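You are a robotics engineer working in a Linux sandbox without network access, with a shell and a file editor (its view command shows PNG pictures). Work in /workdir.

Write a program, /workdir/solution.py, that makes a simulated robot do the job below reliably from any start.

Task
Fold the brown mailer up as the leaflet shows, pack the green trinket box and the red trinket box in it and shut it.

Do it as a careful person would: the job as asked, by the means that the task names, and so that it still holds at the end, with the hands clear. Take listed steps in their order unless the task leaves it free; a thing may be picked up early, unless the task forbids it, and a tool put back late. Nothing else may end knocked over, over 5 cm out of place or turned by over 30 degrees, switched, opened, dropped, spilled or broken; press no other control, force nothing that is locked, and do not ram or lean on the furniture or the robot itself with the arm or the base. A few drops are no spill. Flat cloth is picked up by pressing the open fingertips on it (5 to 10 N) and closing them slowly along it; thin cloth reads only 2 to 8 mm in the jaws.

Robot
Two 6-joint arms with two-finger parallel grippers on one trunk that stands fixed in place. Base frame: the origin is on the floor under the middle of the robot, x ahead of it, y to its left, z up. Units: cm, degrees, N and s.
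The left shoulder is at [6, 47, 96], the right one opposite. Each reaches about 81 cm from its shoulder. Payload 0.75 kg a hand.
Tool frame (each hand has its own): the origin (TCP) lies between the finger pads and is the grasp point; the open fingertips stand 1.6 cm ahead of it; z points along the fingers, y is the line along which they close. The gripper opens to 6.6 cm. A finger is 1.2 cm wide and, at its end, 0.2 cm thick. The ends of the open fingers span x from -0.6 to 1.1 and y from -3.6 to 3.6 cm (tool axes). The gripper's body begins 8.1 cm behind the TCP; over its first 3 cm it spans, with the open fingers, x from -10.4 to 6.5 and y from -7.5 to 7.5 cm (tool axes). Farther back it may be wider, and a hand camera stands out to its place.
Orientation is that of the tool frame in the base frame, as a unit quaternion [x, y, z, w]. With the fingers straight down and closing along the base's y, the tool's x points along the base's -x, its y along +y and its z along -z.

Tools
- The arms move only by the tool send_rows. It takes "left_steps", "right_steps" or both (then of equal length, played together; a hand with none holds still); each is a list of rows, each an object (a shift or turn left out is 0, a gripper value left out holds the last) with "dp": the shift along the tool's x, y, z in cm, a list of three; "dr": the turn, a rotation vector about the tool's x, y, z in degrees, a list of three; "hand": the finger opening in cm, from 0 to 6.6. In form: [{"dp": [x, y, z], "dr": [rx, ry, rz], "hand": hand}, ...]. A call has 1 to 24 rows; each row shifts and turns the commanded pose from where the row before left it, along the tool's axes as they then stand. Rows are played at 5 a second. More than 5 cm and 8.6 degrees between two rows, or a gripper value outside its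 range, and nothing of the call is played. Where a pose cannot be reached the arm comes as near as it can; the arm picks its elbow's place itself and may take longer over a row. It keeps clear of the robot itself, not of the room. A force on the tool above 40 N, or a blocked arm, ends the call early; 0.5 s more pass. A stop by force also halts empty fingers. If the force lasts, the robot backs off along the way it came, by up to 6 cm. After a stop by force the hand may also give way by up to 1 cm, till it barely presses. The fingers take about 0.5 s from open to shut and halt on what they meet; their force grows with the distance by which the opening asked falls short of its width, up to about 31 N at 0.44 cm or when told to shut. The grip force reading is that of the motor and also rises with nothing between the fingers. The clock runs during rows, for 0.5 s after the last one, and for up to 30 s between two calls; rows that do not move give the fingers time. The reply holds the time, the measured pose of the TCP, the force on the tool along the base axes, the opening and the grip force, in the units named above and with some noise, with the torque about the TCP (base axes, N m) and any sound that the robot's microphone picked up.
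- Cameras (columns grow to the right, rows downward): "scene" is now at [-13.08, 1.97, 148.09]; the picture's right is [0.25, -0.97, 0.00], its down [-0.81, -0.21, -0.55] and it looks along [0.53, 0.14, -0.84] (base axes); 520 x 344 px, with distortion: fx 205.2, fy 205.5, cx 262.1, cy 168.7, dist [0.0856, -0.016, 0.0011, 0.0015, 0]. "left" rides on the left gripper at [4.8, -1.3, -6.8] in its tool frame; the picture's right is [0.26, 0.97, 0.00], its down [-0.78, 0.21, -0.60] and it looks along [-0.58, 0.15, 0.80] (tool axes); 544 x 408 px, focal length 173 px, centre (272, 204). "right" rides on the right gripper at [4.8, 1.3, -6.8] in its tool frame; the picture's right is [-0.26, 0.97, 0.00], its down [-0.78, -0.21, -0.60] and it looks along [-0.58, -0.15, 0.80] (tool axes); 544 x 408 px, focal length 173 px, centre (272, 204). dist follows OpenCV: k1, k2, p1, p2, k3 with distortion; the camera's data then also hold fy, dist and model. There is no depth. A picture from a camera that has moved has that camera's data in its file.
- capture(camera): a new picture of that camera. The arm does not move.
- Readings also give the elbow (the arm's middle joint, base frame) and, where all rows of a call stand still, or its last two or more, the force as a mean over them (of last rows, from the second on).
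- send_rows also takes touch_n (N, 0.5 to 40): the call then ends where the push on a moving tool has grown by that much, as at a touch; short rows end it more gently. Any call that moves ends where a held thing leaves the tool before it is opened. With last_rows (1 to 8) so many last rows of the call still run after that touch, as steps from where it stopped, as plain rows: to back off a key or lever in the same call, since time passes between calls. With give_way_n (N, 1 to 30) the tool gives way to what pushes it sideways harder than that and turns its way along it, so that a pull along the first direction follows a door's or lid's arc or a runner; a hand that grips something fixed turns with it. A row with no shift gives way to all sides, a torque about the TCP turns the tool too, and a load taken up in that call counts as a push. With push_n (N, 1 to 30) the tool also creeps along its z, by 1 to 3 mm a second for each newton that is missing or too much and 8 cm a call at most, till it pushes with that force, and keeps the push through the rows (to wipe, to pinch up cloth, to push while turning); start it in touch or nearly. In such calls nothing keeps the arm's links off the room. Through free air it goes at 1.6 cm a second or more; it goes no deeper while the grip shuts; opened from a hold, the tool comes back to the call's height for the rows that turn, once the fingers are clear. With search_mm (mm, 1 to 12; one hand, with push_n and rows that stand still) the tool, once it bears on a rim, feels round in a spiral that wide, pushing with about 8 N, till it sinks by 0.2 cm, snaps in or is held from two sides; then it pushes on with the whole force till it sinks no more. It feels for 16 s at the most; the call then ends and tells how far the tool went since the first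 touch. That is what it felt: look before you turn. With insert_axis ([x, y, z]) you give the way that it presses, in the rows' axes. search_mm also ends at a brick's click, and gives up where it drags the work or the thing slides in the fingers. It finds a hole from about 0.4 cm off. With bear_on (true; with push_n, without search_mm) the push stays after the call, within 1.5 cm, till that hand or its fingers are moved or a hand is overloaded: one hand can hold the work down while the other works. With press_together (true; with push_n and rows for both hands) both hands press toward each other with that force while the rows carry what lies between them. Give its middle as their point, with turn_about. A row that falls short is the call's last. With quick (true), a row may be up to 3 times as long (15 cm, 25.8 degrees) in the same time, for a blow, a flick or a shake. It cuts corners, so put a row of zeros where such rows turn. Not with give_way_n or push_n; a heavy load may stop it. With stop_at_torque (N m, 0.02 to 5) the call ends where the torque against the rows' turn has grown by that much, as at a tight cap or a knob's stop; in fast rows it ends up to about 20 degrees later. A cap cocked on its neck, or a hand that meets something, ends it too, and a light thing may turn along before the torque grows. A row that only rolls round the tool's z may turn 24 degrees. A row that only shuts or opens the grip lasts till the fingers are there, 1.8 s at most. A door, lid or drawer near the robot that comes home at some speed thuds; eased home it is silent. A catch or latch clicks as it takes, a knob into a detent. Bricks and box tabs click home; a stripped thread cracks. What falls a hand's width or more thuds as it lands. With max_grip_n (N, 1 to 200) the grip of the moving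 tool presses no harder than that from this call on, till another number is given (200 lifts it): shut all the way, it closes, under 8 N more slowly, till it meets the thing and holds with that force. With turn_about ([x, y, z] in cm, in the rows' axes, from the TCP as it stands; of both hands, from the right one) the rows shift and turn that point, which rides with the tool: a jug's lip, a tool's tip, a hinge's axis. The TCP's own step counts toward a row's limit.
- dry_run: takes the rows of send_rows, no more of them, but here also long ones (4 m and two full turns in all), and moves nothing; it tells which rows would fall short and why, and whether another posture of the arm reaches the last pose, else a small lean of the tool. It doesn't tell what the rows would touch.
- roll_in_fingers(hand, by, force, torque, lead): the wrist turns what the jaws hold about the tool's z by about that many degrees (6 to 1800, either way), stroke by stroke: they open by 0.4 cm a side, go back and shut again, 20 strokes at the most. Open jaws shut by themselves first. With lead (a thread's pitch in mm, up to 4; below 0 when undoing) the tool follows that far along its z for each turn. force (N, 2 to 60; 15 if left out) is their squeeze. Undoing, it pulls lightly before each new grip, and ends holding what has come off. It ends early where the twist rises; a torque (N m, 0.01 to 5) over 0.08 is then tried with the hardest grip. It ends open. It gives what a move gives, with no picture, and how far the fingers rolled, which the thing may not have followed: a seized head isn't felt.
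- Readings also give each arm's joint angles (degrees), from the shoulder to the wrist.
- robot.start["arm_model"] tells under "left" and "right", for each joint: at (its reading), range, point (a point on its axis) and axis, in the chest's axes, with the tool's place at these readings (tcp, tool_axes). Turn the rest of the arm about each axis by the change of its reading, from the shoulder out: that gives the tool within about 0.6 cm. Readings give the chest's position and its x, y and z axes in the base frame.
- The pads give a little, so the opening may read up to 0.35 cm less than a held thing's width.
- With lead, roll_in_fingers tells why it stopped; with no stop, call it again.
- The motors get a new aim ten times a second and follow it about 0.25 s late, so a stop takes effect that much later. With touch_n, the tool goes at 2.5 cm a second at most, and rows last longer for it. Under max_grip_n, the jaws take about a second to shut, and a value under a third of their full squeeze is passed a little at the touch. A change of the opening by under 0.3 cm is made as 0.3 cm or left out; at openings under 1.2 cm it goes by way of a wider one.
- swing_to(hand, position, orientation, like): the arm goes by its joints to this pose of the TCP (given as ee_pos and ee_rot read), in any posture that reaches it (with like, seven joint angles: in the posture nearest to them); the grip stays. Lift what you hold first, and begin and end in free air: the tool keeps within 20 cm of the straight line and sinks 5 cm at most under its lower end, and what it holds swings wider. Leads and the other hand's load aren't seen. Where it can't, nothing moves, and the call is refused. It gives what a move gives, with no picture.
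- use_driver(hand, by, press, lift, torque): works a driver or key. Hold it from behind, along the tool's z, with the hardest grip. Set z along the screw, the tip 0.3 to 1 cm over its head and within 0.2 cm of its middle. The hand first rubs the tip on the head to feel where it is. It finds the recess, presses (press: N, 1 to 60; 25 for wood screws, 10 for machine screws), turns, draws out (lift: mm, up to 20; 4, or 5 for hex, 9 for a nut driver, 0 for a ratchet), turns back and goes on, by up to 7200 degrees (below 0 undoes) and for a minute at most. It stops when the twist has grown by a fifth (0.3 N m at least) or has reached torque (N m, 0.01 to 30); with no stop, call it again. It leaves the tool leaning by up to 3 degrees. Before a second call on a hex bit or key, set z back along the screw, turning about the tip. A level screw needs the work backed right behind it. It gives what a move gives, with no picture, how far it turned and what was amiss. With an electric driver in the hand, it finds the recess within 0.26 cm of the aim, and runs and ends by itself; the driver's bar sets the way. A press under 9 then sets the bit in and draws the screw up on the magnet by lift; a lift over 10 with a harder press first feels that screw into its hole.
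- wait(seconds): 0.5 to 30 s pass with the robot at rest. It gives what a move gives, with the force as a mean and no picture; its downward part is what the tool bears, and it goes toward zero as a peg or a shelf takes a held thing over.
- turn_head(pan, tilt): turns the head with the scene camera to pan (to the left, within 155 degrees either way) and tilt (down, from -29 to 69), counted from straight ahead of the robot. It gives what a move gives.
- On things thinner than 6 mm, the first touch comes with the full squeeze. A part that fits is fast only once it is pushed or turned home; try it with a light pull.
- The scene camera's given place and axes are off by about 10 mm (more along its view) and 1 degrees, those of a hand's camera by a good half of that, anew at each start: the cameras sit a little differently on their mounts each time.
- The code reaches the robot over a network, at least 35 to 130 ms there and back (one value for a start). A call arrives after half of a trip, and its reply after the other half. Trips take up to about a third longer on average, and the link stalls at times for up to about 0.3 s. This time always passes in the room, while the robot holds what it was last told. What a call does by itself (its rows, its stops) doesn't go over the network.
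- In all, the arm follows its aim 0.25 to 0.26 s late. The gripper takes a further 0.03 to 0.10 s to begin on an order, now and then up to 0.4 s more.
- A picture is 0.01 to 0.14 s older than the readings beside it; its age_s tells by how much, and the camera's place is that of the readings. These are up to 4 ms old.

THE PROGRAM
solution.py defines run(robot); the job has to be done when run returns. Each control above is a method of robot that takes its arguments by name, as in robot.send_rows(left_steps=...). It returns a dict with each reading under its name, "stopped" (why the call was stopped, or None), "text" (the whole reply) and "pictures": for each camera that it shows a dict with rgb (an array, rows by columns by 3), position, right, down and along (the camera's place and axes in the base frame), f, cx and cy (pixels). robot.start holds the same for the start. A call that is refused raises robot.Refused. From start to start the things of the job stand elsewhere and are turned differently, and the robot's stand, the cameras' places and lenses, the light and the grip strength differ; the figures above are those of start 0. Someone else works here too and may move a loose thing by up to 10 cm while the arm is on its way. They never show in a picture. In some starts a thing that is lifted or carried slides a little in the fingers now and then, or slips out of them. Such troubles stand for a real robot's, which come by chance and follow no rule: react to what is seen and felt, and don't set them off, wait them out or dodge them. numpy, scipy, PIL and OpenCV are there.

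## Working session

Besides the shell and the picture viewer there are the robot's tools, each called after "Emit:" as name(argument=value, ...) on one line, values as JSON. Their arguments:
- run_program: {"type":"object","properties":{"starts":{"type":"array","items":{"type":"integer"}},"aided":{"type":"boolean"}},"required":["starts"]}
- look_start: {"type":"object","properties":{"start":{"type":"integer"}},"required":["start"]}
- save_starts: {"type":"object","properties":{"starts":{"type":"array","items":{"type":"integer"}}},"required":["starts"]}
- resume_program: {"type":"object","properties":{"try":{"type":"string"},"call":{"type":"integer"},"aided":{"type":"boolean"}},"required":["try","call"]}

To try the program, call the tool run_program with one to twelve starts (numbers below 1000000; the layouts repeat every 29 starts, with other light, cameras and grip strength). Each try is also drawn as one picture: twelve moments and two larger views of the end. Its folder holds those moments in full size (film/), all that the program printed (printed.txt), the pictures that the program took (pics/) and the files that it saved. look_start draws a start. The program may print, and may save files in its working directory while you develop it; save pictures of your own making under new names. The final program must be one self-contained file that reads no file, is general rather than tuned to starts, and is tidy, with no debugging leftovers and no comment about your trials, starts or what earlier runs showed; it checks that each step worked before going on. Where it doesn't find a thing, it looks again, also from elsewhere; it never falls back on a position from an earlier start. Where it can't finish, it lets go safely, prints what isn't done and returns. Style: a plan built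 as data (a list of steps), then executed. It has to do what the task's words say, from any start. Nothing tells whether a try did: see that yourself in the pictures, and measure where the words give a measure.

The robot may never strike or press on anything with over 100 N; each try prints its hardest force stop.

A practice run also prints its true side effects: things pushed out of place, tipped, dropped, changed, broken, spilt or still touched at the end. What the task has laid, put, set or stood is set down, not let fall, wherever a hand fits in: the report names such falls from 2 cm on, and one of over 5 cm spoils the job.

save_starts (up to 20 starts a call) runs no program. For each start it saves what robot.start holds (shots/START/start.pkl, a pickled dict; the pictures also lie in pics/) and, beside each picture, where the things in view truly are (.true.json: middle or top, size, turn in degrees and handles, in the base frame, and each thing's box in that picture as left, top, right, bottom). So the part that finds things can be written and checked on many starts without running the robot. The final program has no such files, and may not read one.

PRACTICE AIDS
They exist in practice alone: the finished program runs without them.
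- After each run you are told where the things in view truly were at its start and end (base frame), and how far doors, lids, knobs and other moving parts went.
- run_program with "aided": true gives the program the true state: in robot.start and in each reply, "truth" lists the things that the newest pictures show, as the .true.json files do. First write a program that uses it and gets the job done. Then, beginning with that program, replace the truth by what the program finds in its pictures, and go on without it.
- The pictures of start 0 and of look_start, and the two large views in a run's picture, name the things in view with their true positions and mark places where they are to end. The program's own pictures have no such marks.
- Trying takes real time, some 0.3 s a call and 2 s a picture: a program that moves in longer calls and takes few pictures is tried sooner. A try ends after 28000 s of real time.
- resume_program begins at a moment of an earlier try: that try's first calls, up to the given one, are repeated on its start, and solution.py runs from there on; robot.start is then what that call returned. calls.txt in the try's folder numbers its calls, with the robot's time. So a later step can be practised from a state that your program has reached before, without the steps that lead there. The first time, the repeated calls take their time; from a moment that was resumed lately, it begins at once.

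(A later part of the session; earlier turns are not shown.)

Emit:
run_program(starts=[58,59,60,61,62,63,64,65,66,67,68,69])

```text
start 58: the program ran to its end; ended at 1474 s after 953 calls; force stops 0; side effects: none; picture: runs/066_start58/film.png
truly, at the start (base frame, cm): brown mailer middle [32.0, 15.4, 74.1], turned -67.0 degrees; green trinket box middle [59.3, -14.6, 75.7], turned 26.0 degrees; brown mailer inside top [32.4, 15.5, 74.3], turned -67.0 degrees; red trinket box middle [66.0, -11.3, 75.7], turned 26.0 degrees; brown mailer back wall middle [39.7, 18.6, 74.1], turned to -0.0 degrees (shut 90.0, open 0.0); brown mailer right back ear middle [43.7, 8.9, 74.1], turned to 0.0 degrees (shut 90.0, open 0.0); brown mailer lid middle [47.2, 21.8, 74.1], turned to -0.0 degrees (shut 90.0, open 0.0); brown mailer left back ear middle [35.4, 28.2, 74.1], turned to 0.0 degrees (shut 90.0, open 0.0); brown mailer right outer wall middle [36.4, 5.3, 74.1], turned to -0.0 degrees (shut 90.0, open 0.0); brown mailer left outer wall middle [27.7, 25.5, 74.1], turned to -0.0 degrees (shut 90.0, open 0.0); brown mailer right lid wing middle [50.9, 13.5, 74.1], turned to 0.0 degrees (shut 90.0, open 0.0); brown mailer front wall middle [24.4, 12.1, 74.1], turned to 0.0 degrees (shut 90.0, open 0.0); brown mailer left lid wing middle [43.7, 30.3, 74.1], turned to 0.0 degrees (shut 90.0, open 0.0); brown mailer right wall top middle [37.5, 2.5, 74.1], turned to 0.0 degrees (shut 90.0, open 0.0); brown mailer left wall top middle [26.5, 28.2, 74.1], turned to 0.0 degrees (shut 90.0, open 0.0); brown mailer right front ear middle [28.6, 2.5, 74.1], turned to -0.0 degrees (shut 90.0, open 0.0)
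truly, at the end (base frame, cm): brown mailer middle [37.1, 1.3, 74.1], turned -61.0 degrees; brown mailer right wall top middle [41.1, -5.7, 79.5], turned to 88.9 degrees (shut 90.0, open 0.0); mailer leaflet middle [64.5, 39.0, 87.3], turned -40.0 degrees; brown mailer right outer wall middle [41.2, -6.0, 76.8], turned to 89.5 degrees (shut 90.0, open 0.0); brown mailer left wall top middle [33.2, 8.3, 79.5], turned to 90.2 degrees (shut 90.0, open 0.0); brown mailer right inner wall middle [40.9, -5.4, 76.9], turned to 90.3 degrees (shut 90.0, open 0.0)
truly, parts that move: brown mailer back wall turns from 90 (shut) to 0 (open) degrees: -0 at the start, -0 to 92.5 on the way, 91.3 at the end; brown mailer right back ear turns from 90 (shut) to 0 (open) degrees: 0 at the start, 0 to 172 on the way, 89.5 at the end; brown mailer lid turns from 90 (shut) to 0 (open) degrees: -0 at the start, -0.6 to 88.5 on the way, 88.5 at the end; brown mailer left back ear turns from 90 (shut) to 0 (open) degrees: 0 at the start, 0 to 172 on the way, 89.5 at the end; brown mailer right outer wall turns from 90 (shut) to 0 (open) degrees: -0 at the start, -0 to 90.5 on the way, 89.5 at the end; brown mailer left outer wall turns from 90 (shut) to 0 (open) degrees: -0 at the start, -0.1 to 90.6 on the way, 89.5 at the end; brown mailer right lid wing turns from 90 (shut) to 0 (open) degrees: 0 at the start, 0 to 170.5 on the way, 88.9 at the end; brown mailer front wall turns from 90 (shut) to 0 (open) degrees: 0 at the start, 0 to 161.2 on the way, 89.2 at the end
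The mailer is folded, packed and shut.

start 59: the program ran to its end; ended at 2560 s after 1601 calls; force stops 0; side effects: parcel board was pushed out of place; picture: runs/066_start59/film.png
truly, at the start (base frame, cm): brown mailer middle [30.9, 18.9, 74.1], turned -78.0 degrees; green trinket box middle [53.6, -1.1, 75.7], turned 164.0 degrees; brown mailer inside top [31.3, 19.0, 74.3], turned -78.0 degrees; red trinket box middle [46.5, 1.0, 75.7], turned 164.0 degrees; brown mailer left back ear middle [36.8, 30.8, 74.1], turned to 0.0 degrees (shut 90.0, open 0.0); brown mailer back wall middle [39.1, 20.6, 74.1], turned to -0.0 degrees (shut 90.0, open 0.0); brown mailer left outer wall middle [28.7, 29.7, 74.1], turned to -0.0 degrees (shut 90.0, open 0.0); brown mailer left lid wing middle [45.3, 31.2, 74.1], turned to 0.0 degrees (shut 90.0, open 0.0); brown mailer lid middle [47.0, 22.2, 74.1], turned to -0.0 degrees (shut 90.0, open 0.0); brown mailer left wall top middle [28.1, 32.6, 74.1], turned to 0.0 degrees (shut 90.0, open 0.0); brown mailer left inner wall middle [27.5, 35.5, 74.1], turned to 0.0 degrees (shut 90.0, open 0.0); brown mailer right back ear middle [41.0, 10.3, 74.1], turned to 0.0 degrees (shut 90.0, open 0.0); brown mailer left front ear middle [20.8, 27.6, 74.1], turned to -0.0 degrees (shut 90.0, open 0.0); brown mailer front wall middle [22.8, 17.3, 74.1], turned to 0.0 degrees (shut 90.0, open 0.0); brown mailer right lid wing middle [49.0, 13.3, 74.1], turned to 0.0 degrees (shut 90.0, open 0.0); brown mailer right outer wall middle [33.1, 8.2, 74.1], turned to -0.0 degrees (shut 90.0, open 0.0)
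truly, at the end (base frame, cm): brown mailer middle [39.9, 8.3, 74.1], turned -64.0 degrees; brown mailer inside top [40.3, 8.5, 74.3], turned -64.0 degrees; brown mailer left wall top middle [36.5, 15.5, 79.5], turned to 89.7 degrees (shut 90.0, open 0.0); brown mailer left lid wing middle [36.5, 14.7, 79.2], turned to 88.3 degrees (shut 90.0, open 0.0); mailer leaflet middle [61.1, 46.4, 87.3], turned -34.0 degrees; brown mailer left outer wall middle [36.3, 15.8, 76.8], turned to 89.5 degrees (shut 90.0, open 0.0); brown mailer lid middle [40.2, 8.4, 81.0], turned to 73.1 degrees (shut 90.0, open 0.0)
truly, parts that move: brown mailer left back ear turns from 90 (shut) to 0 (open) degrees: 0 at the start, 0 to 172 on the way, 89.5 at the end; brown mailer back wall turns from 90 (shut) to 0 (open) degrees: -0 at the start, -0.1 to 92.4 on the way, 90.5 at the end; brown mailer left outer wall turns from 90 (shut) to 0 (open) degrees: -0 at the start, -0 to 90.5 on the way, 89.5 at the end; brown mailer left lid wing turns from 90 (shut) to 0 (open) degrees: 0 at the start, 0 to 172 on the way, 88.3 at the end; brown mailer lid turns from 90 (shut) to 0 (open) degrees: -0 at the start, -12.4 to 74.3 on the way, 73.1 at the end; brown mailer left wall top turns from 90 (shut) to 0 (open) degrees: 0 at the start, -0.1 to 89.9 on the way, 89.7 at the end; brown mailer left inner wall turns from 90 (shut) to 0 (open) degrees: 0 at the start, -0.1 to 107.3 on the way, 89.5 at the end; brown mailer right back ear turns from 90 (shut) to 0 (open) degrees: 0 at the start, 0 to 172 on the way, 89.5 at the end
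Giving up: could not press the lid shut
Not done: press the lid shut; put the board back

start 60: the program ran to its end; ended at 1896 s after 1184 calls; force stops 1, the hardest at 40 N; side effects: none; picture: runs/066_start60/film.png
truly, at the start (base frame, cm): brown mailer middle [30.1, 9.9, 74.1], turned -62.0 degrees; green trinket box middle [62.0, -6.5, 75.7], turned 151.0 degrees; brown mailer inside top [30.5, 10.1, 74.3], turned -62.0 degrees; red trinket box middle [55.5, -2.9, 75.7], turned 151.0 degrees; brown mailer back wall middle [37.5, 13.7, 74.1], turned to -0.0 degrees (shut 90.0, open 0.0); brown mailer left back ear middle [32.5, 22.9, 74.1], turned to 0.0 degrees (shut 90.0, open 0.0); brown mailer left outer wall middle [25.0, 19.6, 74.1], turned to -0.0 degrees (shut 90.0, open 0.0); brown mailer left wall top middle [23.6, 22.3, 74.1], turned to 0.0 degrees (shut 90.0, open 0.0); brown mailer front wall middle [22.8, 6.0, 74.1], turned to 0.0 degrees (shut 90.0, open 0.0); brown mailer lid middle [44.7, 17.5, 74.1], turned to -0.0 degrees (shut 90.0, open 0.0); brown mailer left inner wall middle [22.3, 24.8, 74.1], turned to 0.0 degrees (shut 90.0, open 0.0); brown mailer left lid wing middle [40.6, 25.7, 74.1], turned to 0.0 degrees (shut 90.0, open 0.0); brown mailer left front ear middle [18.0, 15.3, 74.1], turned to -0.0 degrees (shut 90.0, open 0.0); brown mailer right back ear middle [42.2, 4.4, 74.1], turned to 0.0 degrees (shut 90.0, open 0.0); brown mailer right outer wall middle [35.3, 0.1, 74.1], turned to -0.0 degrees (shut 90.0, open 0.0); brown mailer right lid wing middle [49.1, 9.5, 74.1], turned to 0.0 degrees (shut 90.0, open 0.0)
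truly, at the end (base frame, cm): mailer leaflet middle [58.8, 40.8, 87.3], turned -51.0 degrees; brown mailer right wall top middle [36.6, -5.8, 79.5], turned to 90.5 degrees (shut 90.0, open 0.0); brown mailer left wall top middle [34.0, 10.1, 79.5], turned to 90.2 degrees (shut 90.0, open 0.0); brown mailer right outer wall middle [36.6, -6.1, 76.8], turned to 89.5 degrees (shut 90.0, open 0.0); brown mailer right inner wall middle [36.5, -5.4, 76.8], turned to 88.7 degrees (shut 90.0, open 0.0); brown mailer left outer wall middle [34.0, 10.4, 76.8], turned to 89.5 degrees (shut 90.0, open 0.0); brown mailer left inner wall middle [34.1, 9.7, 76.8], turned to 89.0 degrees (shut 90.0, open 0.0); brown mailer left lid wing middle [34.2, 9.2, 77.3], turned to 90.3 degrees (shut 90.0, open 0.0)
truly, parts that move: brown mailer back wall turns from 90 (shut) to 0 (open) degrees: -0 at the start, -0 to 92.5 on the way, 91.3 at the end; brown mailer left back ear turns from 90 (shut) to 0 (open) degrees: 0 at the start, 0 to 172 on the way, 89.5 at the end; brown mailer left outer wall turns from 90 (shut) to 0 (open) degrees: -0 at the start, -0 to 90.5 on the way, 89.5 at the end; brown mailer left wall top turns from 90 (shut) to 0 (open) degrees: 0 at the start, 0 to 90.7 on the way, 90.2 at the end; brown mailer front wall turns from 90 (shut) to 0 (open) degrees: 0 at the start, 0 to 159 on the way, 89.1 at the end; brown mailer lid turns from 90 (shut) to 0 (open) degrees: -0 at the start, -0.4 to 91.1 on the way, 91.1 at the end; brown mailer left inner wall turns from 90 (shut) to 0 (open) degrees: 0 at the start, 0 to 109.1 on the way, 89 at the end; brown mailer left lid wing turns from 90 (shut) to 0 (open) degrees: 0 at the start, 0 to 172 on the way, 90.3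 at the end
The mailer is folded, packed and shut.

start 61: the program ran to its end; ended at 1603 s after 1015 calls; force stops 0; side effects: none; picture: runs/066_start61/film.png
truly, at the start (base frame, cm): brown mailer middle [33.3, 11.6, 74.1], turned -45.0 degrees; green trinket box middle [57.9, -15.1, 75.7], turned 42.0 degrees; brown mailer inside top [33.6, 11.9, 74.3], turned -45.0 degrees; red trinket box middle [63.4, -10.2, 75.7], turned 42.0 degrees; brown mailer lid middle [44.9, 23.2, 74.1], turned to -0.0 degrees (shut 90.0, open 0.0); brown mailer back wall middle [39.2, 17.5, 74.1], turned to -0.0 degrees (shut 90.0, open 0.0); brown mailer left lid wing middle [38.6, 29.8, 74.1], turned to 0.0 degrees (shut 90.0, open 0.0); brown mailer left back ear middle [31.7, 24.8, 74.1], turned to 0.0 degrees (shut 90.0, open 0.0); brown mailer tuck flap middle [50.4, 28.7, 74.1], turned to -0.0 degrees (shut 90.0, open 0.0); brown mailer right lid wing middle [51.4, 16.8, 74.1], turned to 0.0 degrees (shut 90.0, open 0.0); brown mailer right back ear middle [46.5, 10.0, 74.1], turned to 0.0 degrees (shut 90.0, open 0.0); brown mailer left outer wall middle [25.5, 19.4, 74.1], turned to -0.0 degrees (shut 90.0, open 0.0); brown mailer left wall top middle [23.4, 21.5, 74.1], turned to 0.0 degrees (shut 90.0, open 0.0); mailer leaflet middle [67.8, 29.6, 87.3], turned -48.0 degrees; brown mailer right outer wall middle [41.1, 3.8, 74.1], turned to -0.0 degrees (shut 90.0, open 0.0); brown mailer left inner wall middle [21.3, 23.6, 74.1], turned to 0.0 degrees (shut 90.0, open 0.0)
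truly, at the end (base frame, cm): brown mailer right wall top middle [37.4, -6.4, 79.5], turned to 89.1 degrees (shut 90.0, open 0.0); brown mailer left wall top middle [35.9, 9.6, 79.4], turned to 90.6 degrees (shut 90.0, open 0.0); brown mailer right outer wall middle [37.4, -6.7, 76.8], turned to 89.5 degrees (shut 90.0, open 0.0); brown mailer right inner wall middle [37.3, -6.0, 76.9], turned to 90.1 degrees (shut 90.0, open 0.0); brown mailer left outer wall middle [35.9, 9.9, 76.8], turned to 89.5 degrees (shut 90.0, open 0.0); brown mailer left inner wall middle [35.9, 9.2, 76.8], turned to 88.6 degrees (shut 90.0, open 0.0); brown mailer left lid wing middle [36.0, 8.8, 77.3], turned to 89.8 degrees (shut 90.0, open 0.0)
truly, parts that move: brown mailer lid turns from 90 (shut) to 0 (open) degrees: -0 at the start, -0.4 to 91.1 on the way, 91.1 at the end; brown mailer back wall turns from 90 (shut) to 0 (open) degrees: -0 at the start, -0 to 92.5 on the way, 91.3 at the end; brown mailer left lid wing turns from 90 (shut) to 0 (open) degrees: 0 at the start, 0 to 172 on the way, 89.8 at the end; brown mailer left back ear turns from 90 (shut) to 0 (open) degrees: 0 at the start, 0 to 172 on the way, 89.5 at the end; brown mailer tuck flap turns from 90 (shut) to 0 (open) degrees: -0 at the start, -0.1 to 126.9 on the way, 88.4 at the end; brown mailer right lid wing turns from 90 (shut) to 0 (open) degrees: 0 at the start, 0 to 172 on the way, 89.3 at the end; brown mailer right back ear turns from 90 (shut) to 0 (open) degrees: 0 at the start, 0 to 172 on the way, 89.5 at the end; brown mailer left outer wall turns from 90 (shut) to 0 (open) degrees: -0 at the start, -0 to 90.5 on the way, 89.5 at the end
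The mailer is folded, packed and shut.

start 62: the program ran to its end; ended at 1476 s after 987 calls; force stops 0; side effects: none; picture: runs/066_start62/film.png
truly, at the start (base frame, cm): brown mailer middle [36.8, 13.6, 74.1], turned -76.0 degrees; green trinket box middle [57.3, -11.4, 75.7], turned 76.0 degrees; brown mailer inside top [37.2, 13.7, 74.3], turned -76.0 degrees; red trinket box middle [59.2, -4.3, 75.7], turned 76.0 degrees; brown mailer left outer wall middle [34.2, 24.3, 74.1], turned to -0.0 degrees (shut 90.0, open 0.0); brown mailer left wall top middle [33.5, 27.2, 74.1], turned to 0.0 degrees (shut 90.0, open 0.0); brown mailer left back ear middle [42.3, 25.7, 74.1], turned to 0.0 degrees (shut 90.0, open 0.0); brown mailer left inner wall middle [32.8, 30.0, 74.1], turned to 0.0 degrees (shut 90.0, open 0.0); brown mailer left front ear middle [26.4, 21.8, 74.1], turned to -0.0 degrees (shut 90.0, open 0.0); brown mailer back wall middle [44.9, 15.6, 74.1], turned to -0.0 degrees (shut 90.0, open 0.0); brown mailer front wall middle [28.8, 11.6, 74.1], turned to 0.0 degrees (shut 90.0, open 0.0); brown mailer left lid wing middle [50.7, 26.4, 74.1], turned to 0.0 degrees (shut 90.0, open 0.0); brown mailer lid middle [52.8, 17.5, 74.1], turned to -0.0 degrees (shut 90.0, open 0.0); brown mailer right outer wall middle [39.5, 2.9, 74.1], turned to -0.0 degrees (shut 90.0, open 0.0); brown mailer right back ear middle [47.3, 5.4, 74.1], turned to 0.0 degrees (shut 90.0, open 0.0); brown mailer right front ear middle [31.4, 1.5, 74.1], turned to -0.0 degrees (shut 90.0, open 0.0)
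truly, at the end (base frame, cm): mailer leaflet middle [57.2, 45.8, 87.3], turned -26.0 degrees; brown mailer left wall top middle [35.4, 9.9, 79.5], turned to 90.2 degrees (shut 90.0, open 0.0); brown mailer right wall top middle [41.5, -5.0, 79.5], turned to 90.4 degrees (shut 90.0, open 0.0); brown mailer left outer wall middle [35.3, 10.2, 76.8], turned to 89.5 degrees (shut 90.0, open 0.0); brown mailer right outer wall middle [41.6, -5.3, 76.8], turned to 89.5 degrees (shut 90.0, open 0.0); brown mailer left inner wall middle [35.6, 9.5, 76.8], turned to 89.0 degrees (shut 90.0, open 0.0); brown mailer left lid wing middle [35.7, 9.1, 77.3], turned to 89.8 degrees (shut 90.0, open 0.0); brown mailer right inner wall middle [41.3, -4.6, 76.8], turned to 88.8 degrees (shut 90.0, open 0.0)
truly, parts that move: brown mailer left outer wall turns from 90 (shut) to 0 (open) degrees: -0 at the start, -0 to 90.5 on the way, 89.5 at the end; brown mailer left wall top turns from 90 (shut) to 0 (open) degrees: 0 at the start, 0 to 90.9 on the way, 90.2 at the end; brown mailer left back ear turns from 90 (shut) to 0 (open) degrees: 0 at the start, 0 to 172 on the way, 89.5 at the end; brown mailer left inner wall turns from 90 (shut) to 0 (open) degrees: 0 at the start, -0.1 to 109.5 on the way, 89 at the end; brown mailer left front ear turns from 90 (shut) to 0 (open) degrees: -0 at the start, -32.7 to 168.2 on the way, 89.5 at the end; brown mailer back wall turns from 90 (shut) to 0 (open) degrees: -0 at the start, -0 to 92.5 on the way, 91.3 at the end; brown mailer front wall turns from 90 (shut) to 0 (open) degrees: 0 at the start, 0 to 148.2 on the way, 89.2 at the end; brown mailer left lid wing turns from 90 (shut) to 0 (open) degrees: 0 at the start, 0 to 172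 on the way, 89.8 at the end
The mailer is folded, packed and shut.

start 63: the program ran to its end; ended at 1585 s after 1035 calls; force stops 0; side effects: none; picture: runs/066_start63/film.png
truly, at the start (base frame, cm): brown mailer middle [41.3, 10.9, 74.1], turned -22.0 degrees; green trinket box middle [66.8, -14.4, 75.7], turned -135.0 degrees; brown mailer inside top [41.5, 11.2, 74.3], turned -22.0 degrees; red trinket box middle [61.5, -19.6, 75.7], turned -135.0 degrees; brown mailer left front ear middle [28.6, 7.2, 74.1], turned to -0.0 degrees (shut 90.0, open 0.0); brown mailer left outer wall middle [31.1, 15.0, 74.1], turned to -0.0 degrees (shut 90.0, open 0.0); brown mailer left wall top middle [28.4, 16.1, 74.1], turned to 0.0 degrees (shut 90.0, open 0.0); brown mailer left inner wall middle [25.7, 17.2, 74.1], turned to 0.0 degrees (shut 90.0, open 0.0); brown mailer front wall middle [38.2, 3.2, 74.1], turned to 0.0 degrees (shut 90.0, open 0.0); brown mailer right front ear middle [47.9, -0.7, 74.1], turned to -0.0 degrees (shut 90.0, open 0.0); brown mailer left back ear middle [34.7, 22.4, 74.1], turned to 0.0 degrees (shut 90.0, open 0.0); brown mailer back wall middle [44.5, 18.6, 74.1], turned to -0.0 degrees (shut 90.0, open 0.0); goods board middle [64.1, -17.0, 74.3], turned -135.0 degrees; brown mailer left lid wing middle [39.1, 29.6, 74.1], turned to 0.0 degrees (shut 90.0, open 0.0); brown mailer right outer wall middle [51.5, 6.7, 74.1], turned to -0.0 degrees (shut 90.0, open 0.0); brown mailer right wall top middle [54.3, 5.6, 74.1], turned to 0.0 degrees (shut 90.0, open 0.0)
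truly, at the end (base frame, cm): brown mailer left wall top middle [34.5, 10.3, 79.4], turned to 90.8 degrees (shut 90.0, open 0.0); brown mailer right wall top middle [37.2, -5.5, 79.5], turned to 88.7 degrees (shut 90.0, open 0.0); brown mailer left outer wall middle [34.5, 10.7, 76.8], turned to 89.5 degrees (shut 90.0, open 0.0); brown mailer right outer wall middle [37.3, -5.8, 76.8], turned to 89.5 degrees (shut 90.0, open 0.0); brown mailer left inner wall middle [34.6, 10.0, 76.8], turned to 88.4 degrees (shut 90.0, open 0.0); brown mailer left lid wing middle [34.6, 9.5, 77.3], turned to 90.2 degrees (shut 90.0, open 0.0); brown mailer right inner wall middle [37.2, -5.1, 76.9], turned to 90.5 degrees (shut 90.0, open 0.0); brown mailer right lid wing middle [37.1, -4.6, 77.3], turned to 90.5 degrees (shut 90.0, open 0.0)
truly, parts that move: brown mailer left front ear turns from 90 (shut) to 0 (open) degrees: -0 at the start, -70.6 to 172 on the way, 89.5 at the end; brown mailer left outer wall turns from 90 (shut) to 0 (open) degrees: -0 at the start, -0.7 to 90.6 on the way, 89.5 at the end; brown mailer left wall top turns from 90 (shut) to 0 (open) degrees: 0 at the start, 0 to 99.1 on the way, 90.8 at the end; brown mailer left inner wall turns from 90 (shut) to 0 (open) degrees: 0 at the start, -0.1 to 105.8 on the way, 88.4 at the end; brown mailer front wall turns from 90 (shut) to 0 (open) degrees: 0 at the start, 0 to 159.2 on the way, 89.1 at the end; brown mailer right front ear turns from 90 (shut) to 0 (open) degrees: -0 at the start, -70.6 to 162.8 on the way, 89.5 at the end; brown mailer left back ear turns from 90 (shut) to 0 (open) degrees: 0 at the start, 0 to 172 on the way, 89.5 at the end; brown mailer back wall turns from 90 (shut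) to 0 (open) degrees: -0 at the start, -0 to 92.5 on the way, 91.4 at the end
The mailer is folded, packed and shut.

start 64: the program ran to its end; ended at 1518 s after 993 calls; force stops 0; side effects: none; picture: runs/066_start64/film.png
truly, at the start (base frame, cm): brown mailer middle [33.3, 14.7, 74.1], turned -78.0 degrees; green trinket box middle [63.8, -10.4, 75.7], turned -176.0 degrees; brown mailer inside top [33.7, 14.8, 74.3], turned -78.0 degrees; red trinket box middle [56.5, -10.9, 75.7], turned -176.0 degrees; brown mailer front wall middle [25.2, 13.0, 74.1], turned to 0.0 degrees (shut 90.0, open 0.0); brown mailer left outer wall middle [31.1, 25.4, 74.1], turned to -0.0 degrees (shut 90.0, open 0.0); brown mailer left front ear middle [23.2, 23.3, 74.1], turned to -0.0 degrees (shut 90.0, open 0.0); brown mailer back wall middle [41.5, 16.3, 74.1], turned to -0.0 degrees (shut 90.0, open 0.0); brown mailer left wall top middle [30.5, 28.4, 74.1], turned to 0.0 degrees (shut 90.0, open 0.0); brown mailer left back ear middle [39.2, 26.6, 74.1], turned to 0.0 degrees (shut 90.0, open 0.0); brown mailer right outer wall middle [35.5, 3.9, 74.1], turned to -0.0 degrees (shut 90.0, open 0.0); brown mailer right front ear middle [27.4, 2.8, 74.1], turned to -0.0 degrees (shut 90.0, open 0.0); brown mailer left inner wall middle [29.9, 31.2, 74.1], turned to 0.0 degrees (shut 90.0, open 0.0); brown mailer right back ear middle [43.4, 6.1, 74.1], turned to 0.0 degrees (shut 90.0, open 0.0); brown mailer right wall top middle [36.1, 1.0, 74.1], turned to 0.0 degrees (shut 90.0, open 0.0); brown mailer lid middle [49.4, 18.0, 74.1], turned to -0.0 degrees (shut 90.0, open 0.0)
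truly, at the end (base frame, cm): brown mailer right wall top middle [39.4, -4.9, 79.5], turned to 90.1 degrees (shut 90.0, open 0.0); brown mailer left wall top middle [36.0, 10.8, 79.4], turned to 91.4 degrees (shut 90.0, open 0.0); mailer leaflet middle [65.0, 40.3, 87.3], turned -36.0 degrees; brown mailer right outer wall middle [39.5, -5.2, 76.8], turned to 89.5 degrees (shut 90.0, open 0.0); brown mailer right inner wall middle [39.3, -4.5, 76.8], turned to 89.2 degrees (shut 90.0, open 0.0); brown mailer left outer wall middle [35.9, 11.1, 76.8], turned to 89.5 degrees (shut 90.0, open 0.0); brown mailer left inner wall middle [36.1, 10.4, 76.8], turned to 87.9 degrees (shut 90.0, open 0.0); brown mailer left lid wing middle [36.2, 9.9, 77.3], turned to 90.5 degrees (shut 90.0, open 0.0)
truly, parts that move: brown mailer front wall turns from 90 (shut) to 0 (open) degrees: 0 at the start, 0 to 158.9 on the way, 89.2 at the end; brown mailer left outer wall turns from 90 (shut) to 0 (open) degrees: -0 at the start, -0 to 90.5 on the way, 89.5 at the end; brown mailer left front ear turns from 90 (shut) to 0 (open) degrees: -0 at the start, -70 to 163.4 on the way, 89.5 at the end; brown mailer back wall turns from 90 (shut) to 0 (open) degrees: -0 at the start, -0.1 to 92.5 on the way, 91.3 at the end; brown mailer left wall top turns from 90 (shut) to 0 (open) degrees: 0 at the start, -0.1 to 99.3 on the way, 91.4 at the end; brown mailer left back ear turns from 90 (shut) to 0 (open) degrees: 0 at the start, 0 to 172 on the way, 89.5 at the end; brown mailer right outer wall turns from 90 (shut) to 0 (open) degrees: -0 at the start, -0 to 90.5 on the way, 89.5 at the end; brown mailer right front ear turns from 90 (shut) to 0 (open) degrees: -0 at the start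, -70 to 162.2 on the way, 89.5 at the end
The mailer is folded, packed and shut.

start 65: the program ran to its end; ended at 1666 s after 1060 calls; force stops 0; side effects: none; picture: runs/066_start65/film.png
truly, at the start (base frame, cm): brown mailer middle [32.6, 3.6, 74.1], turned -42.0 degrees; green trinket box middle [56.3, -11.3, 75.7], turned -50.0 degrees; brown mailer inside top [32.9, 3.9, 74.3], turned -42.0 degrees; red trinket box middle [61.1, -16.9, 75.7], turned -50.0 degrees; brown mailer lid middle [43.5, 15.9, 74.1], turned to -0.0 degrees (shut 90.0, open 0.0); brown mailer back wall middle [38.1, 9.8, 74.1], turned to -0.0 degrees (shut 90.0, open 0.0); brown mailer left lid wing middle [36.8, 22.0, 74.1], turned to 0.0 degrees (shut 90.0, open 0.0); brown mailer left back ear middle [30.2, 16.7, 74.1], turned to 0.0 degrees (shut 90.0, open 0.0); brown mailer tuck flap middle [48.7, 21.7, 74.1], turned to -0.0 degrees (shut 90.0, open 0.0); brown mailer right lid wing middle [50.4, 9.9, 74.1], turned to 0.0 degrees (shut 90.0, open 0.0); brown mailer right back ear middle [45.9, 2.8, 74.1], turned to 0.0 degrees (shut 90.0, open 0.0); brown mailer left outer wall middle [24.4, 10.9, 74.1], turned to -0.0 degrees (shut 90.0, open 0.0); brown mailer left wall top middle [22.2, 12.9, 74.1], turned to 0.0 degrees (shut 90.0, open 0.0); brown mailer right outer wall middle [40.8, -3.7, 74.1], turned to -0.0 degrees (shut 90.0, open 0.0); brown mailer left inner wall middle [20.0, 14.8, 74.1], turned to 0.0 degrees (shut 90.0, open 0.0); brown mailer front wall middle [27.1, -2.6, 74.1], turned to 0.0 degrees (shut 90.0, open 0.0)
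truly, at the end (base frame, cm): brown mailer right wall top middle [34.9, -6.6, 79.4], turned to 93.2 degrees (shut 90.0, open 0.0); brown mailer left wall top middle [31.6, 9.1, 79.5], turned to 90.4 degrees (shut 90.0, open 0.0); brown mailer right outer wall middle [35.0, -6.9, 76.8], turned to 89.5 degrees (shut 90.0, open 0.0); brown mailer right lid wing middle [34.7, -5.7, 77.3], turned to 90.2 degrees (shut 90.0, open 0.0); brown mailer right inner wall middle [34.8, -6.2, 76.8], turned to 86.0 degrees (shut 90.0, open 0.0); brown mailer left outer wall middle [31.5, 9.5, 76.8], turned to 89.5 degrees (shut 90.0, open 0.0); brown mailer left inner wall middle [31.7, 8.8, 76.8], turned to 88.8 degrees (shut 90.0, open 0.0); brown mailer left lid wing middle [31.8, 8.4, 77.3], turned to 89.4 degrees (shut 90.0, open 0.0)
truly, parts that move: brown mailer lid turns from 90 (shut) to 0 (open) degrees: -0 at the start, -0.3 to 91.2 on the way, 91.1 at the end; brown mailer back wall turns from 90 (shut) to 0 (open) degrees: -0 at the start, -0 to 92.5 on the way, 91.3 at the end; brown mailer left lid wing turns from 90 (shut) to 0 (open) degrees: 0 at the start, 0 to 172 on the way, 89.4 at the end; brown mailer left back ear turns from 90 (shut) to 0 (open) degrees: 0 at the start, 0 to 171.3 on the way, 89.5 at the end; brown mailer tuck flap turns from 90 (shut) to 0 (open) degrees: -0 at the start, -0 to 125.3 on the way, 88.4 at the end; brown mailer right lid wing turns from 90 (shut) to 0 (open) degrees: 0 at the start, 0 to 172 on the way, 90.2 at the end; brown mailer right back ear turns from 90 (shut) to 0 (open) degrees: 0 at the start, 0 to 172 on the way, 89.5 at the end; brown mailer left outer wall turns from 90 (shut) to 0 (open) degrees: -0 at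 the start, -0.9 to 90.6 on the way, 89.5 at the end
The mailer is folded, packed and shut.

start 66: the program ran to its end; ended at 1581 s after 1030 calls; force stops 0; side effects: none; picture: runs/066_start66/film.png
truly, at the start (base frame, cm): brown mailer middle [34.6, 15.9, 74.1], turned -57.0 degrees; green trinket box middle [59.7, -7.7, 75.7], turned -73.0 degrees; brown mailer inside top [35.0, 16.1, 74.3], turned -57.0 degrees; red trinket box middle [61.9, -14.8, 75.7], turned -73.0 degrees; brown mailer left back ear middle [35.9, 29.1, 74.1], turned to 0.0 degrees (shut 90.0, open 0.0); brown mailer left outer wall middle [28.7, 25.1, 74.1], turned to -0.0 degrees (shut 90.0, open 0.0); brown mailer back wall middle [41.6, 20.4, 74.1], turned to -0.0 degrees (shut 90.0, open 0.0); brown mailer left wall top middle [27.1, 27.7, 74.1], turned to 0.0 degrees (shut 90.0, open 0.0); brown mailer left inner wall middle [25.5, 30.1, 74.1], turned to 0.0 degrees (shut 90.0, open 0.0); brown mailer left lid wing middle [43.7, 32.5, 74.1], turned to 0.0 degrees (shut 90.0, open 0.0); brown mailer left front ear middle [22.1, 20.3, 74.1], turned to -0.0 degrees (shut 90.0, open 0.0); brown mailer lid middle [48.5, 24.8, 74.1], turned to -0.0 degrees (shut 90.0, open 0.0); brown mailer front wall middle [27.7, 11.4, 74.1], turned to 0.0 degrees (shut 90.0, open 0.0); brown mailer right back ear middle [47.2, 11.5, 74.1], turned to 0.0 degrees (shut 90.0, open 0.0); brown mailer right outer wall middle [40.6, 6.6, 74.1], turned to -0.0 degrees (shut 90.0, open 0.0); brown mailer right lid wing middle [53.5, 17.2, 74.1], turned to 0.0 degrees (shut 90.0, open 0.0)
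truly, at the end (base frame, cm): brown mailer left wall top middle [33.2, 11.4, 79.4], turned to 91.4 degrees (shut 90.0, open 0.0); brown mailer left outer wall middle [33.1, 11.7, 76.8], turned to 89.5 degrees (shut 90.0, open 0.0); brown mailer right wall top middle [37.1, -4.2, 79.5], turned to 90.0 degrees (shut 90.0, open 0.0); brown mailer left inner wall middle [33.3, 11.0, 76.8], turned to 87.8 degrees (shut 90.0, open 0.0); brown mailer left lid wing middle [33.4, 10.6, 77.3], turned to 90.4 degrees (shut 90.0, open 0.0); brown mailer right outer wall middle [37.2, -4.5, 76.8], turned to 89.5 degrees (shut 90.0, open 0.0); brown mailer right inner wall middle [37.0, -3.8, 76.8], turned to 89.2 degrees (shut 90.0, open 0.0)
truly, parts that move: brown mailer left back ear turns from 90 (shut) to 0 (open) degrees: 0 at the start, 0 to 172 on the way, 89.5 at the end; brown mailer left outer wall turns from 90 (shut) to 0 (open) degrees: -0 at the start, -0 to 90.6 on the way, 89.5 at the end; brown mailer back wall turns from 90 (shut) to 0 (open) degrees: -0 at the start, -0.1 to 92.5 on the way, 91.3 at the end; brown mailer left wall top turns from 90 (shut) to 0 (open) degrees: 0 at the start, 0 to 98.9 on the way, 91.4 at the end; brown mailer left inner wall turns from 90 (shut) to 0 (open) degrees: 0 at the start, 0 to 108.5 on the way, 87.8 at the end; brown mailer left lid wing turns from 90 (shut) to 0 (open) degrees: 0 at the start, 0 to 172 on the way, 90.4 at the end; brown mailer left front ear turns from 90 (shut) to 0 (open) degrees: -0 at the start, -75 to 172 on the way, 89.5 at the end; brown mailer lid turns from 90 (shut) to 0 (open) degrees: -0 at the start, -0.4 to 91.1 on the way, 91.1 at the end
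The mailer is folded, packed and shut.

start 67: the program ran to its end; ended at 1462 s after 932 calls; force stops 0; side effects: none; picture: runs/066_start67/film.png
truly, at the start (base frame, cm): brown mailer middle [33.7, 6.5, 74.1], turned -43.0 degrees; green trinket box middle [60.3, -10.7, 75.7], turned 89.0 degrees; brown mailer inside top [34.0, 6.8, 74.3], turned -43.0 degrees; red trinket box middle [60.4, -3.3, 75.7], turned 89.0 degrees; brown mailer left lid wing middle [38.5, 24.8, 74.1], turned to 0.0 degrees (shut 90.0, open 0.0); brown mailer lid middle [45.0, 18.4, 74.1], turned to -0.0 degrees (shut 90.0, open 0.0); brown mailer right front ear middle [35.7, -6.7, 74.1], turned to -0.0 degrees (shut 90.0, open 0.0); brown mailer tuck flap middle [50.3, 24.0, 74.1], turned to -0.0 degrees (shut 90.0, open 0.0); brown mailer right inner wall middle [46.0, -5.2, 74.1], turned to 0.0 degrees (shut 90.0, open 0.0); brown mailer back wall middle [39.4, 12.5, 74.1], turned to -0.0 degrees (shut 90.0, open 0.0); brown mailer right wall top middle [43.8, -3.2, 74.1], turned to 0.0 degrees (shut 90.0, open 0.0); brown mailer left back ear middle [31.7, 19.6, 74.1], turned to 0.0 degrees (shut 90.0, open 0.0); brown mailer right outer wall middle [41.7, -1.1, 74.1], turned to -0.0 degrees (shut 90.0, open 0.0); brown mailer right lid wing middle [51.7, 12.2, 74.1], turned to 0.0 degrees (shut 90.0, open 0.0); brown mailer right back ear middle [46.9, 5.2, 74.1], turned to 0.0 degrees (shut 90.0, open 0.0); brown mailer left outer wall middle [25.7, 14.0, 74.1], turned to -0.0 degrees (shut 90.0, open 0.0)
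truly, at the end (base frame, cm): brown mailer left wall top middle [36.2, 11.6, 79.4], turned to 91.2 degrees (shut 90.0, open 0.0); brown mailer left outer wall middle [36.1, 11.9, 76.8], turned to 89.5 degrees (shut 90.0, open 0.0); brown mailer right wall top middle [39.4, -4.1, 79.4], turned to 93.1 degrees (shut 90.0, open 0.0); brown mailer left inner wall middle [36.2, 11.2, 76.8], turned to 88.0 degrees (shut 90.0, open 0.0); brown mailer left lid wing middle [36.3, 10.8, 77.3], turned to 91.0 degrees (shut 90.0, open 0.0); brown mailer right outer wall middle [39.5, -4.4, 76.8], turned to 89.5 degrees (shut 90.0, open 0.0)
truly, parts that move: brown mailer left lid wing turns from 90 (shut) to 0 (open) degrees: 0 at the start, 0 to 172 on the way, 91 at the end; brown mailer lid turns from 90 (shut) to 0 (open) degrees: -0 at the start, -0.4 to 91.2 on the way, 91.2 at the end; brown mailer right front ear turns from 90 (shut) to 0 (open) degrees: -0 at the start, -69.9 to 163.6 on the way, 89.5 at the end; brown mailer tuck flap turns from 90 (shut) to 0 (open) degrees: -0 at the start, -0.4 to 122.2 on the way, 88.3 at the end; brown mailer right inner wall turns from 90 (shut) to 0 (open) degrees: 0 at the start, 0 to 108 on the way, 86.1 at the end; brown mailer back wall turns from 90 (shut) to 0 (open) degrees: -0 at the start, -0 to 92.5 on the way, 91.2 at the end; brown mailer right wall top turns from 90 (shut) to 0 (open) degrees: 0 at the start, 0 to 99.2 on the way, 93.1 at the end; brown mailer left back ear turns from 90 (shut) to 0 (open) degrees: 0 at the start, 0 to 171.5 on the way, 89.5 at the end
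The mailer is folded, packed and shut.

start 68: the program ran to its end; ended at 1662 s after 1064 calls; force stops 0; side effects: none; picture: runs/066_start68/film.png
truly, at the start (base frame, cm): brown mailer middle [26.1, 15.5, 74.1], turned -33.0 degrees; green trinket box middle [63.5, 7.5, 75.7], turned -127.0 degrees; brown mailer inside top [26.3, 15.8, 74.3], turned -33.0 degrees; red trinket box middle [59.1, 1.5, 75.7], turned -127.0 degrees; brown mailer right front ear middle [30.4, 2.9, 74.1], turned to -0.0 degrees (shut 90.0, open 0.0); brown mailer lid middle [35.1, 29.3, 74.1], turned to -0.0 degrees (shut 90.0, open 0.0); brown mailer right lid wing middle [42.8, 24.4, 74.1], turned to 0.0 degrees (shut 90.0, open 0.0); brown mailer front wall middle [21.6, 8.6, 74.1], turned to -0.0 degrees (shut 90.0, open 0.0); brown mailer right wall top middle [37.8, 7.8, 74.1], turned to 0.0 degrees (shut 90.0, open 0.0); brown mailer right outer wall middle [35.3, 9.5, 74.1], turned to -0.0 degrees (shut 90.0, open 0.0); brown mailer tuck flap middle [39.3, 35.8, 74.1], turned to -0.0 degrees (shut 90.0, open 0.0); brown mailer right inner wall middle [40.3, 6.2, 74.1], turned to 0.0 degrees (shut 90.0, open 0.0); brown mailer back wall middle [30.6, 22.5, 74.1], turned to -0.0 degrees (shut 90.0, open 0.0); brown mailer right back ear middle [39.3, 16.6, 74.1], turned to 0.0 degrees (shut 90.0, open 0.0); brown mailer left lid wing middle [27.5, 34.3, 74.1], turned to 0.0 degrees (shut 90.0, open 0.0); brown mailer left back ear middle [21.8, 28.0, 74.1], turned to 0.0 degrees (shut 90.0, open 0.0)
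truly, at the end (base frame, cm): brown mailer right wall top middle [38.5, -6.3, 79.5], turned to 89.8 degrees (shut 90.0, open 0.0); brown mailer right outer wall middle [38.6, -6.6, 76.8], turned to 89.5 degrees (shut 90.0, open 0.0); brown mailer right inner wall middle [38.3, -5.9, 76.9], turned to 89.4 degrees (shut 90.0, open 0.0); brown mailer left wall top middle [33.5, 9.0, 79.5], turned to 88.2 degrees (shut 90.0, open 0.0); brown mailer left outer wall middle [33.4, 9.3, 76.8], turned to 89.5 degrees (shut 90.0, open 0.0); mailer leaflet middle [67.9, 39.0, 87.3], turned -62.0 degrees
truly, parts that move: brown mailer right front ear turns from 90 (shut) to 0 (open) degrees: -0 at the start, -69.4 to 156.5 on the way, 89.5 at the end; brown mailer lid turns from 90 (shut) to 0 (open) degrees: -0 at the start, -0.6 to 91 on the way, 91 at the end; brown mailer right lid wing turns from 90 (shut) to 0 (open) degrees: 0 at the start, 0 to 166.5 on the way, 88.8 at the end; brown mailer front wall turns from 90 (shut) to 0 (open) degrees: -0 at the start, -0 to 158.7 on the way, 89.1 at the end; brown mailer right wall top turns from 90 (shut) to 0 (open) degrees: 0 at the start, -0.1 to 98.5 on the way, 89.8 at the end; brown mailer right outer wall turns from 90 (shut) to 0 (open) degrees: -0 at the start, -0 to 90.6 on the way, 89.5 at the end; brown mailer tuck flap turns from 90 (shut) to 0 (open) degrees: -0 at the start, -0.4 to 129.9 on the way, 88.5 at the end; brown mailer right inner wall turns from 90 (shut) to 0 (open) degrees: 0 at the start, 0 to 105 on the way, 89.4 at the end
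The mailer is folded, packed and shut.

start 69: the program ran to its end; ended at 1531 s after 966 calls; force stops 0; side effects: none; picture: runs/066_start69/film.png
truly, at the start (base frame, cm): brown mailer middle [37.5, 11.5, 74.1], turned -34.0 degrees; green trinket box middle [59.0, -14.1, 75.7], turned 93.0 degrees; brown mailer inside top [37.7, 11.9, 74.3], turned -34.0 degrees; red trinket box middle [58.6, -6.7, 75.7], turned 93.0 degrees; brown mailer left outer wall middle [28.4, 17.7, 74.1], turned to -0.0 degrees (shut 90.0, open 0.0); brown mailer left wall top middle [25.9, 19.4, 74.1], turned to 0.0 degrees (shut 90.0, open 0.0); brown mailer left back ear middle [33.4, 24.2, 74.1], turned to 0.0 degrees (shut 90.0, open 0.0); brown mailer left inner wall middle [23.4, 21.0, 74.1], turned to 0.0 degrees (shut 90.0, open 0.0); brown mailer left front ear middle [24.2, 10.6, 74.1], turned to -0.0 degrees (shut 90.0, open 0.0); brown mailer back wall middle [42.1, 18.4, 74.1], turned to -0.0 degrees (shut 90.0, open 0.0); brown mailer front wall middle [32.9, 4.7, 74.1], turned to 0.0 degrees (shut 90.0, open 0.0); brown mailer left lid wing middle [39.2, 30.4, 74.1], turned to 0.0 degrees (shut 90.0, open 0.0); brown mailer lid middle [46.7, 25.2, 74.1], turned to -0.0 degrees (shut 90.0, open 0.0); brown mailer right outer wall middle [46.6, 5.4, 74.1], turned to -0.0 degrees (shut 90.0, open 0.0); brown mailer right back ear middle [50.7, 12.5, 74.1], turned to 0.0 degrees (shut 90.0, open 0.0); brown mailer right front ear middle [41.6, -1.1, 74.1], turned to -0.0 degrees (shut 90.0, open 0.0)
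truly, at the end (base frame, cm): brown mailer left wall top middle [35.8, 11.0, 79.4], turned to 92.4 degrees (shut 90.0, open 0.0); brown mailer right wall top middle [37.0, -5.0, 79.5], turned to 88.9 degrees (shut 90.0, open 0.0); brown mailer left outer wall middle [35.7, 11.3, 76.8], turned to 89.5 degrees (shut 90.0, open 0.0); brown mailer right outer wall middle [37.1, -5.3, 76.8], turned to 89.5 degrees (shut 90.0, open 0.0); brown mailer left lid wing middle [35.8, 10.2, 77.3], turned to 89.7 degrees (shut 90.0, open 0.0); brown mailer left inner wall middle [35.8, 10.6, 76.8], turned to 86.9 degrees (shut 90.0, open 0.0); brown mailer right inner wall middle [37.0, -4.6, 76.9], turned to 90.3 degrees (shut 90.0, open 0.0)
truly, parts that move: brown mailer left outer wall turns from 90 (shut) to 0 (open) degrees: -0 at the start, -0.1 to 90.5 on the way, 89.5 at the end; brown mailer left wall top turns from 90 (shut) to 0 (open) degrees: 0 at the start, 0 to 99.5 on the way, 92.4 at the end; brown mailer left back ear turns from 90 (shut) to 0 (open) degrees: 0 at the start, -0.1 to 172 on the way, 89.5 at the end; brown mailer left inner wall turns from 90 (shut) to 0 (open) degrees: 0 at the start, -0.1 to 104.5 on the way, 86.9 at the end; brown mailer left front ear turns from 90 (shut) to 0 (open) degrees: -0 at the start, -73.5 to 167.5 on the way, 89.5 at the end; brown mailer back wall turns from 90 (shut) to 0 (open) degrees: -0 at the start, -0 to 92.5 on the way, 91.3 at the end; brown mailer front wall turns from 90 (shut) to 0 (open) degrees: 0 at the start, 0 to 159.7 on the way, 89.2 at the end; brown mailer left lid wing turns from 90 (shut) to 0 (open) degrees: 0 at the start, 0 to 172 on the way, 89.7 at the end
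The mailer is folded, packed and shut.
```

```bash
cd /workdir; ls runs/066_start59; cat runs/066_start59/printed.txt | cut -c1-300 | tail -30; wc runs/066_start59/out.txt; wc -c v2/*.py
```

```text
calls.txt
film
film.png
log.pkl
looks.pkl
out.txt
pics
printed.txt
solution.py
states.pkl
Giving up: could not press the lid shut
Not done: press the lid shut; put the board back
  696  9230 42864 runs/066_start59/out.txt
  9920 v2/arm.py
  1375 v2/base.py
  5872 v2/board.py
  5375 v2/calib.py
   735 v2/ed.py
 19293 v2/fold.py
  8429 v2/hold.py
  1627 v2/kin.py
   282 v2/lib.py
  8865 v2/lid.py
  2942 v2/main.py
  5198 v2/model.py
  9066 v2/pack.py
 13675 v2/plan.py
 10043 v2/rec.py
  7289 v2/scene.py
  6896 v2/shift.py
  8733 v2/sight.py
  3037 v2/steps.py
   549 v2/t_chain.py
   909 v2/t_track.py
  6626 v2/track.py
  2215 v2/util.py
  8059 v2/vision.py
   648 v2/x_drop.py
   368 v2/x_sab.py
   910 v2/x_swing.py
148936 total
```

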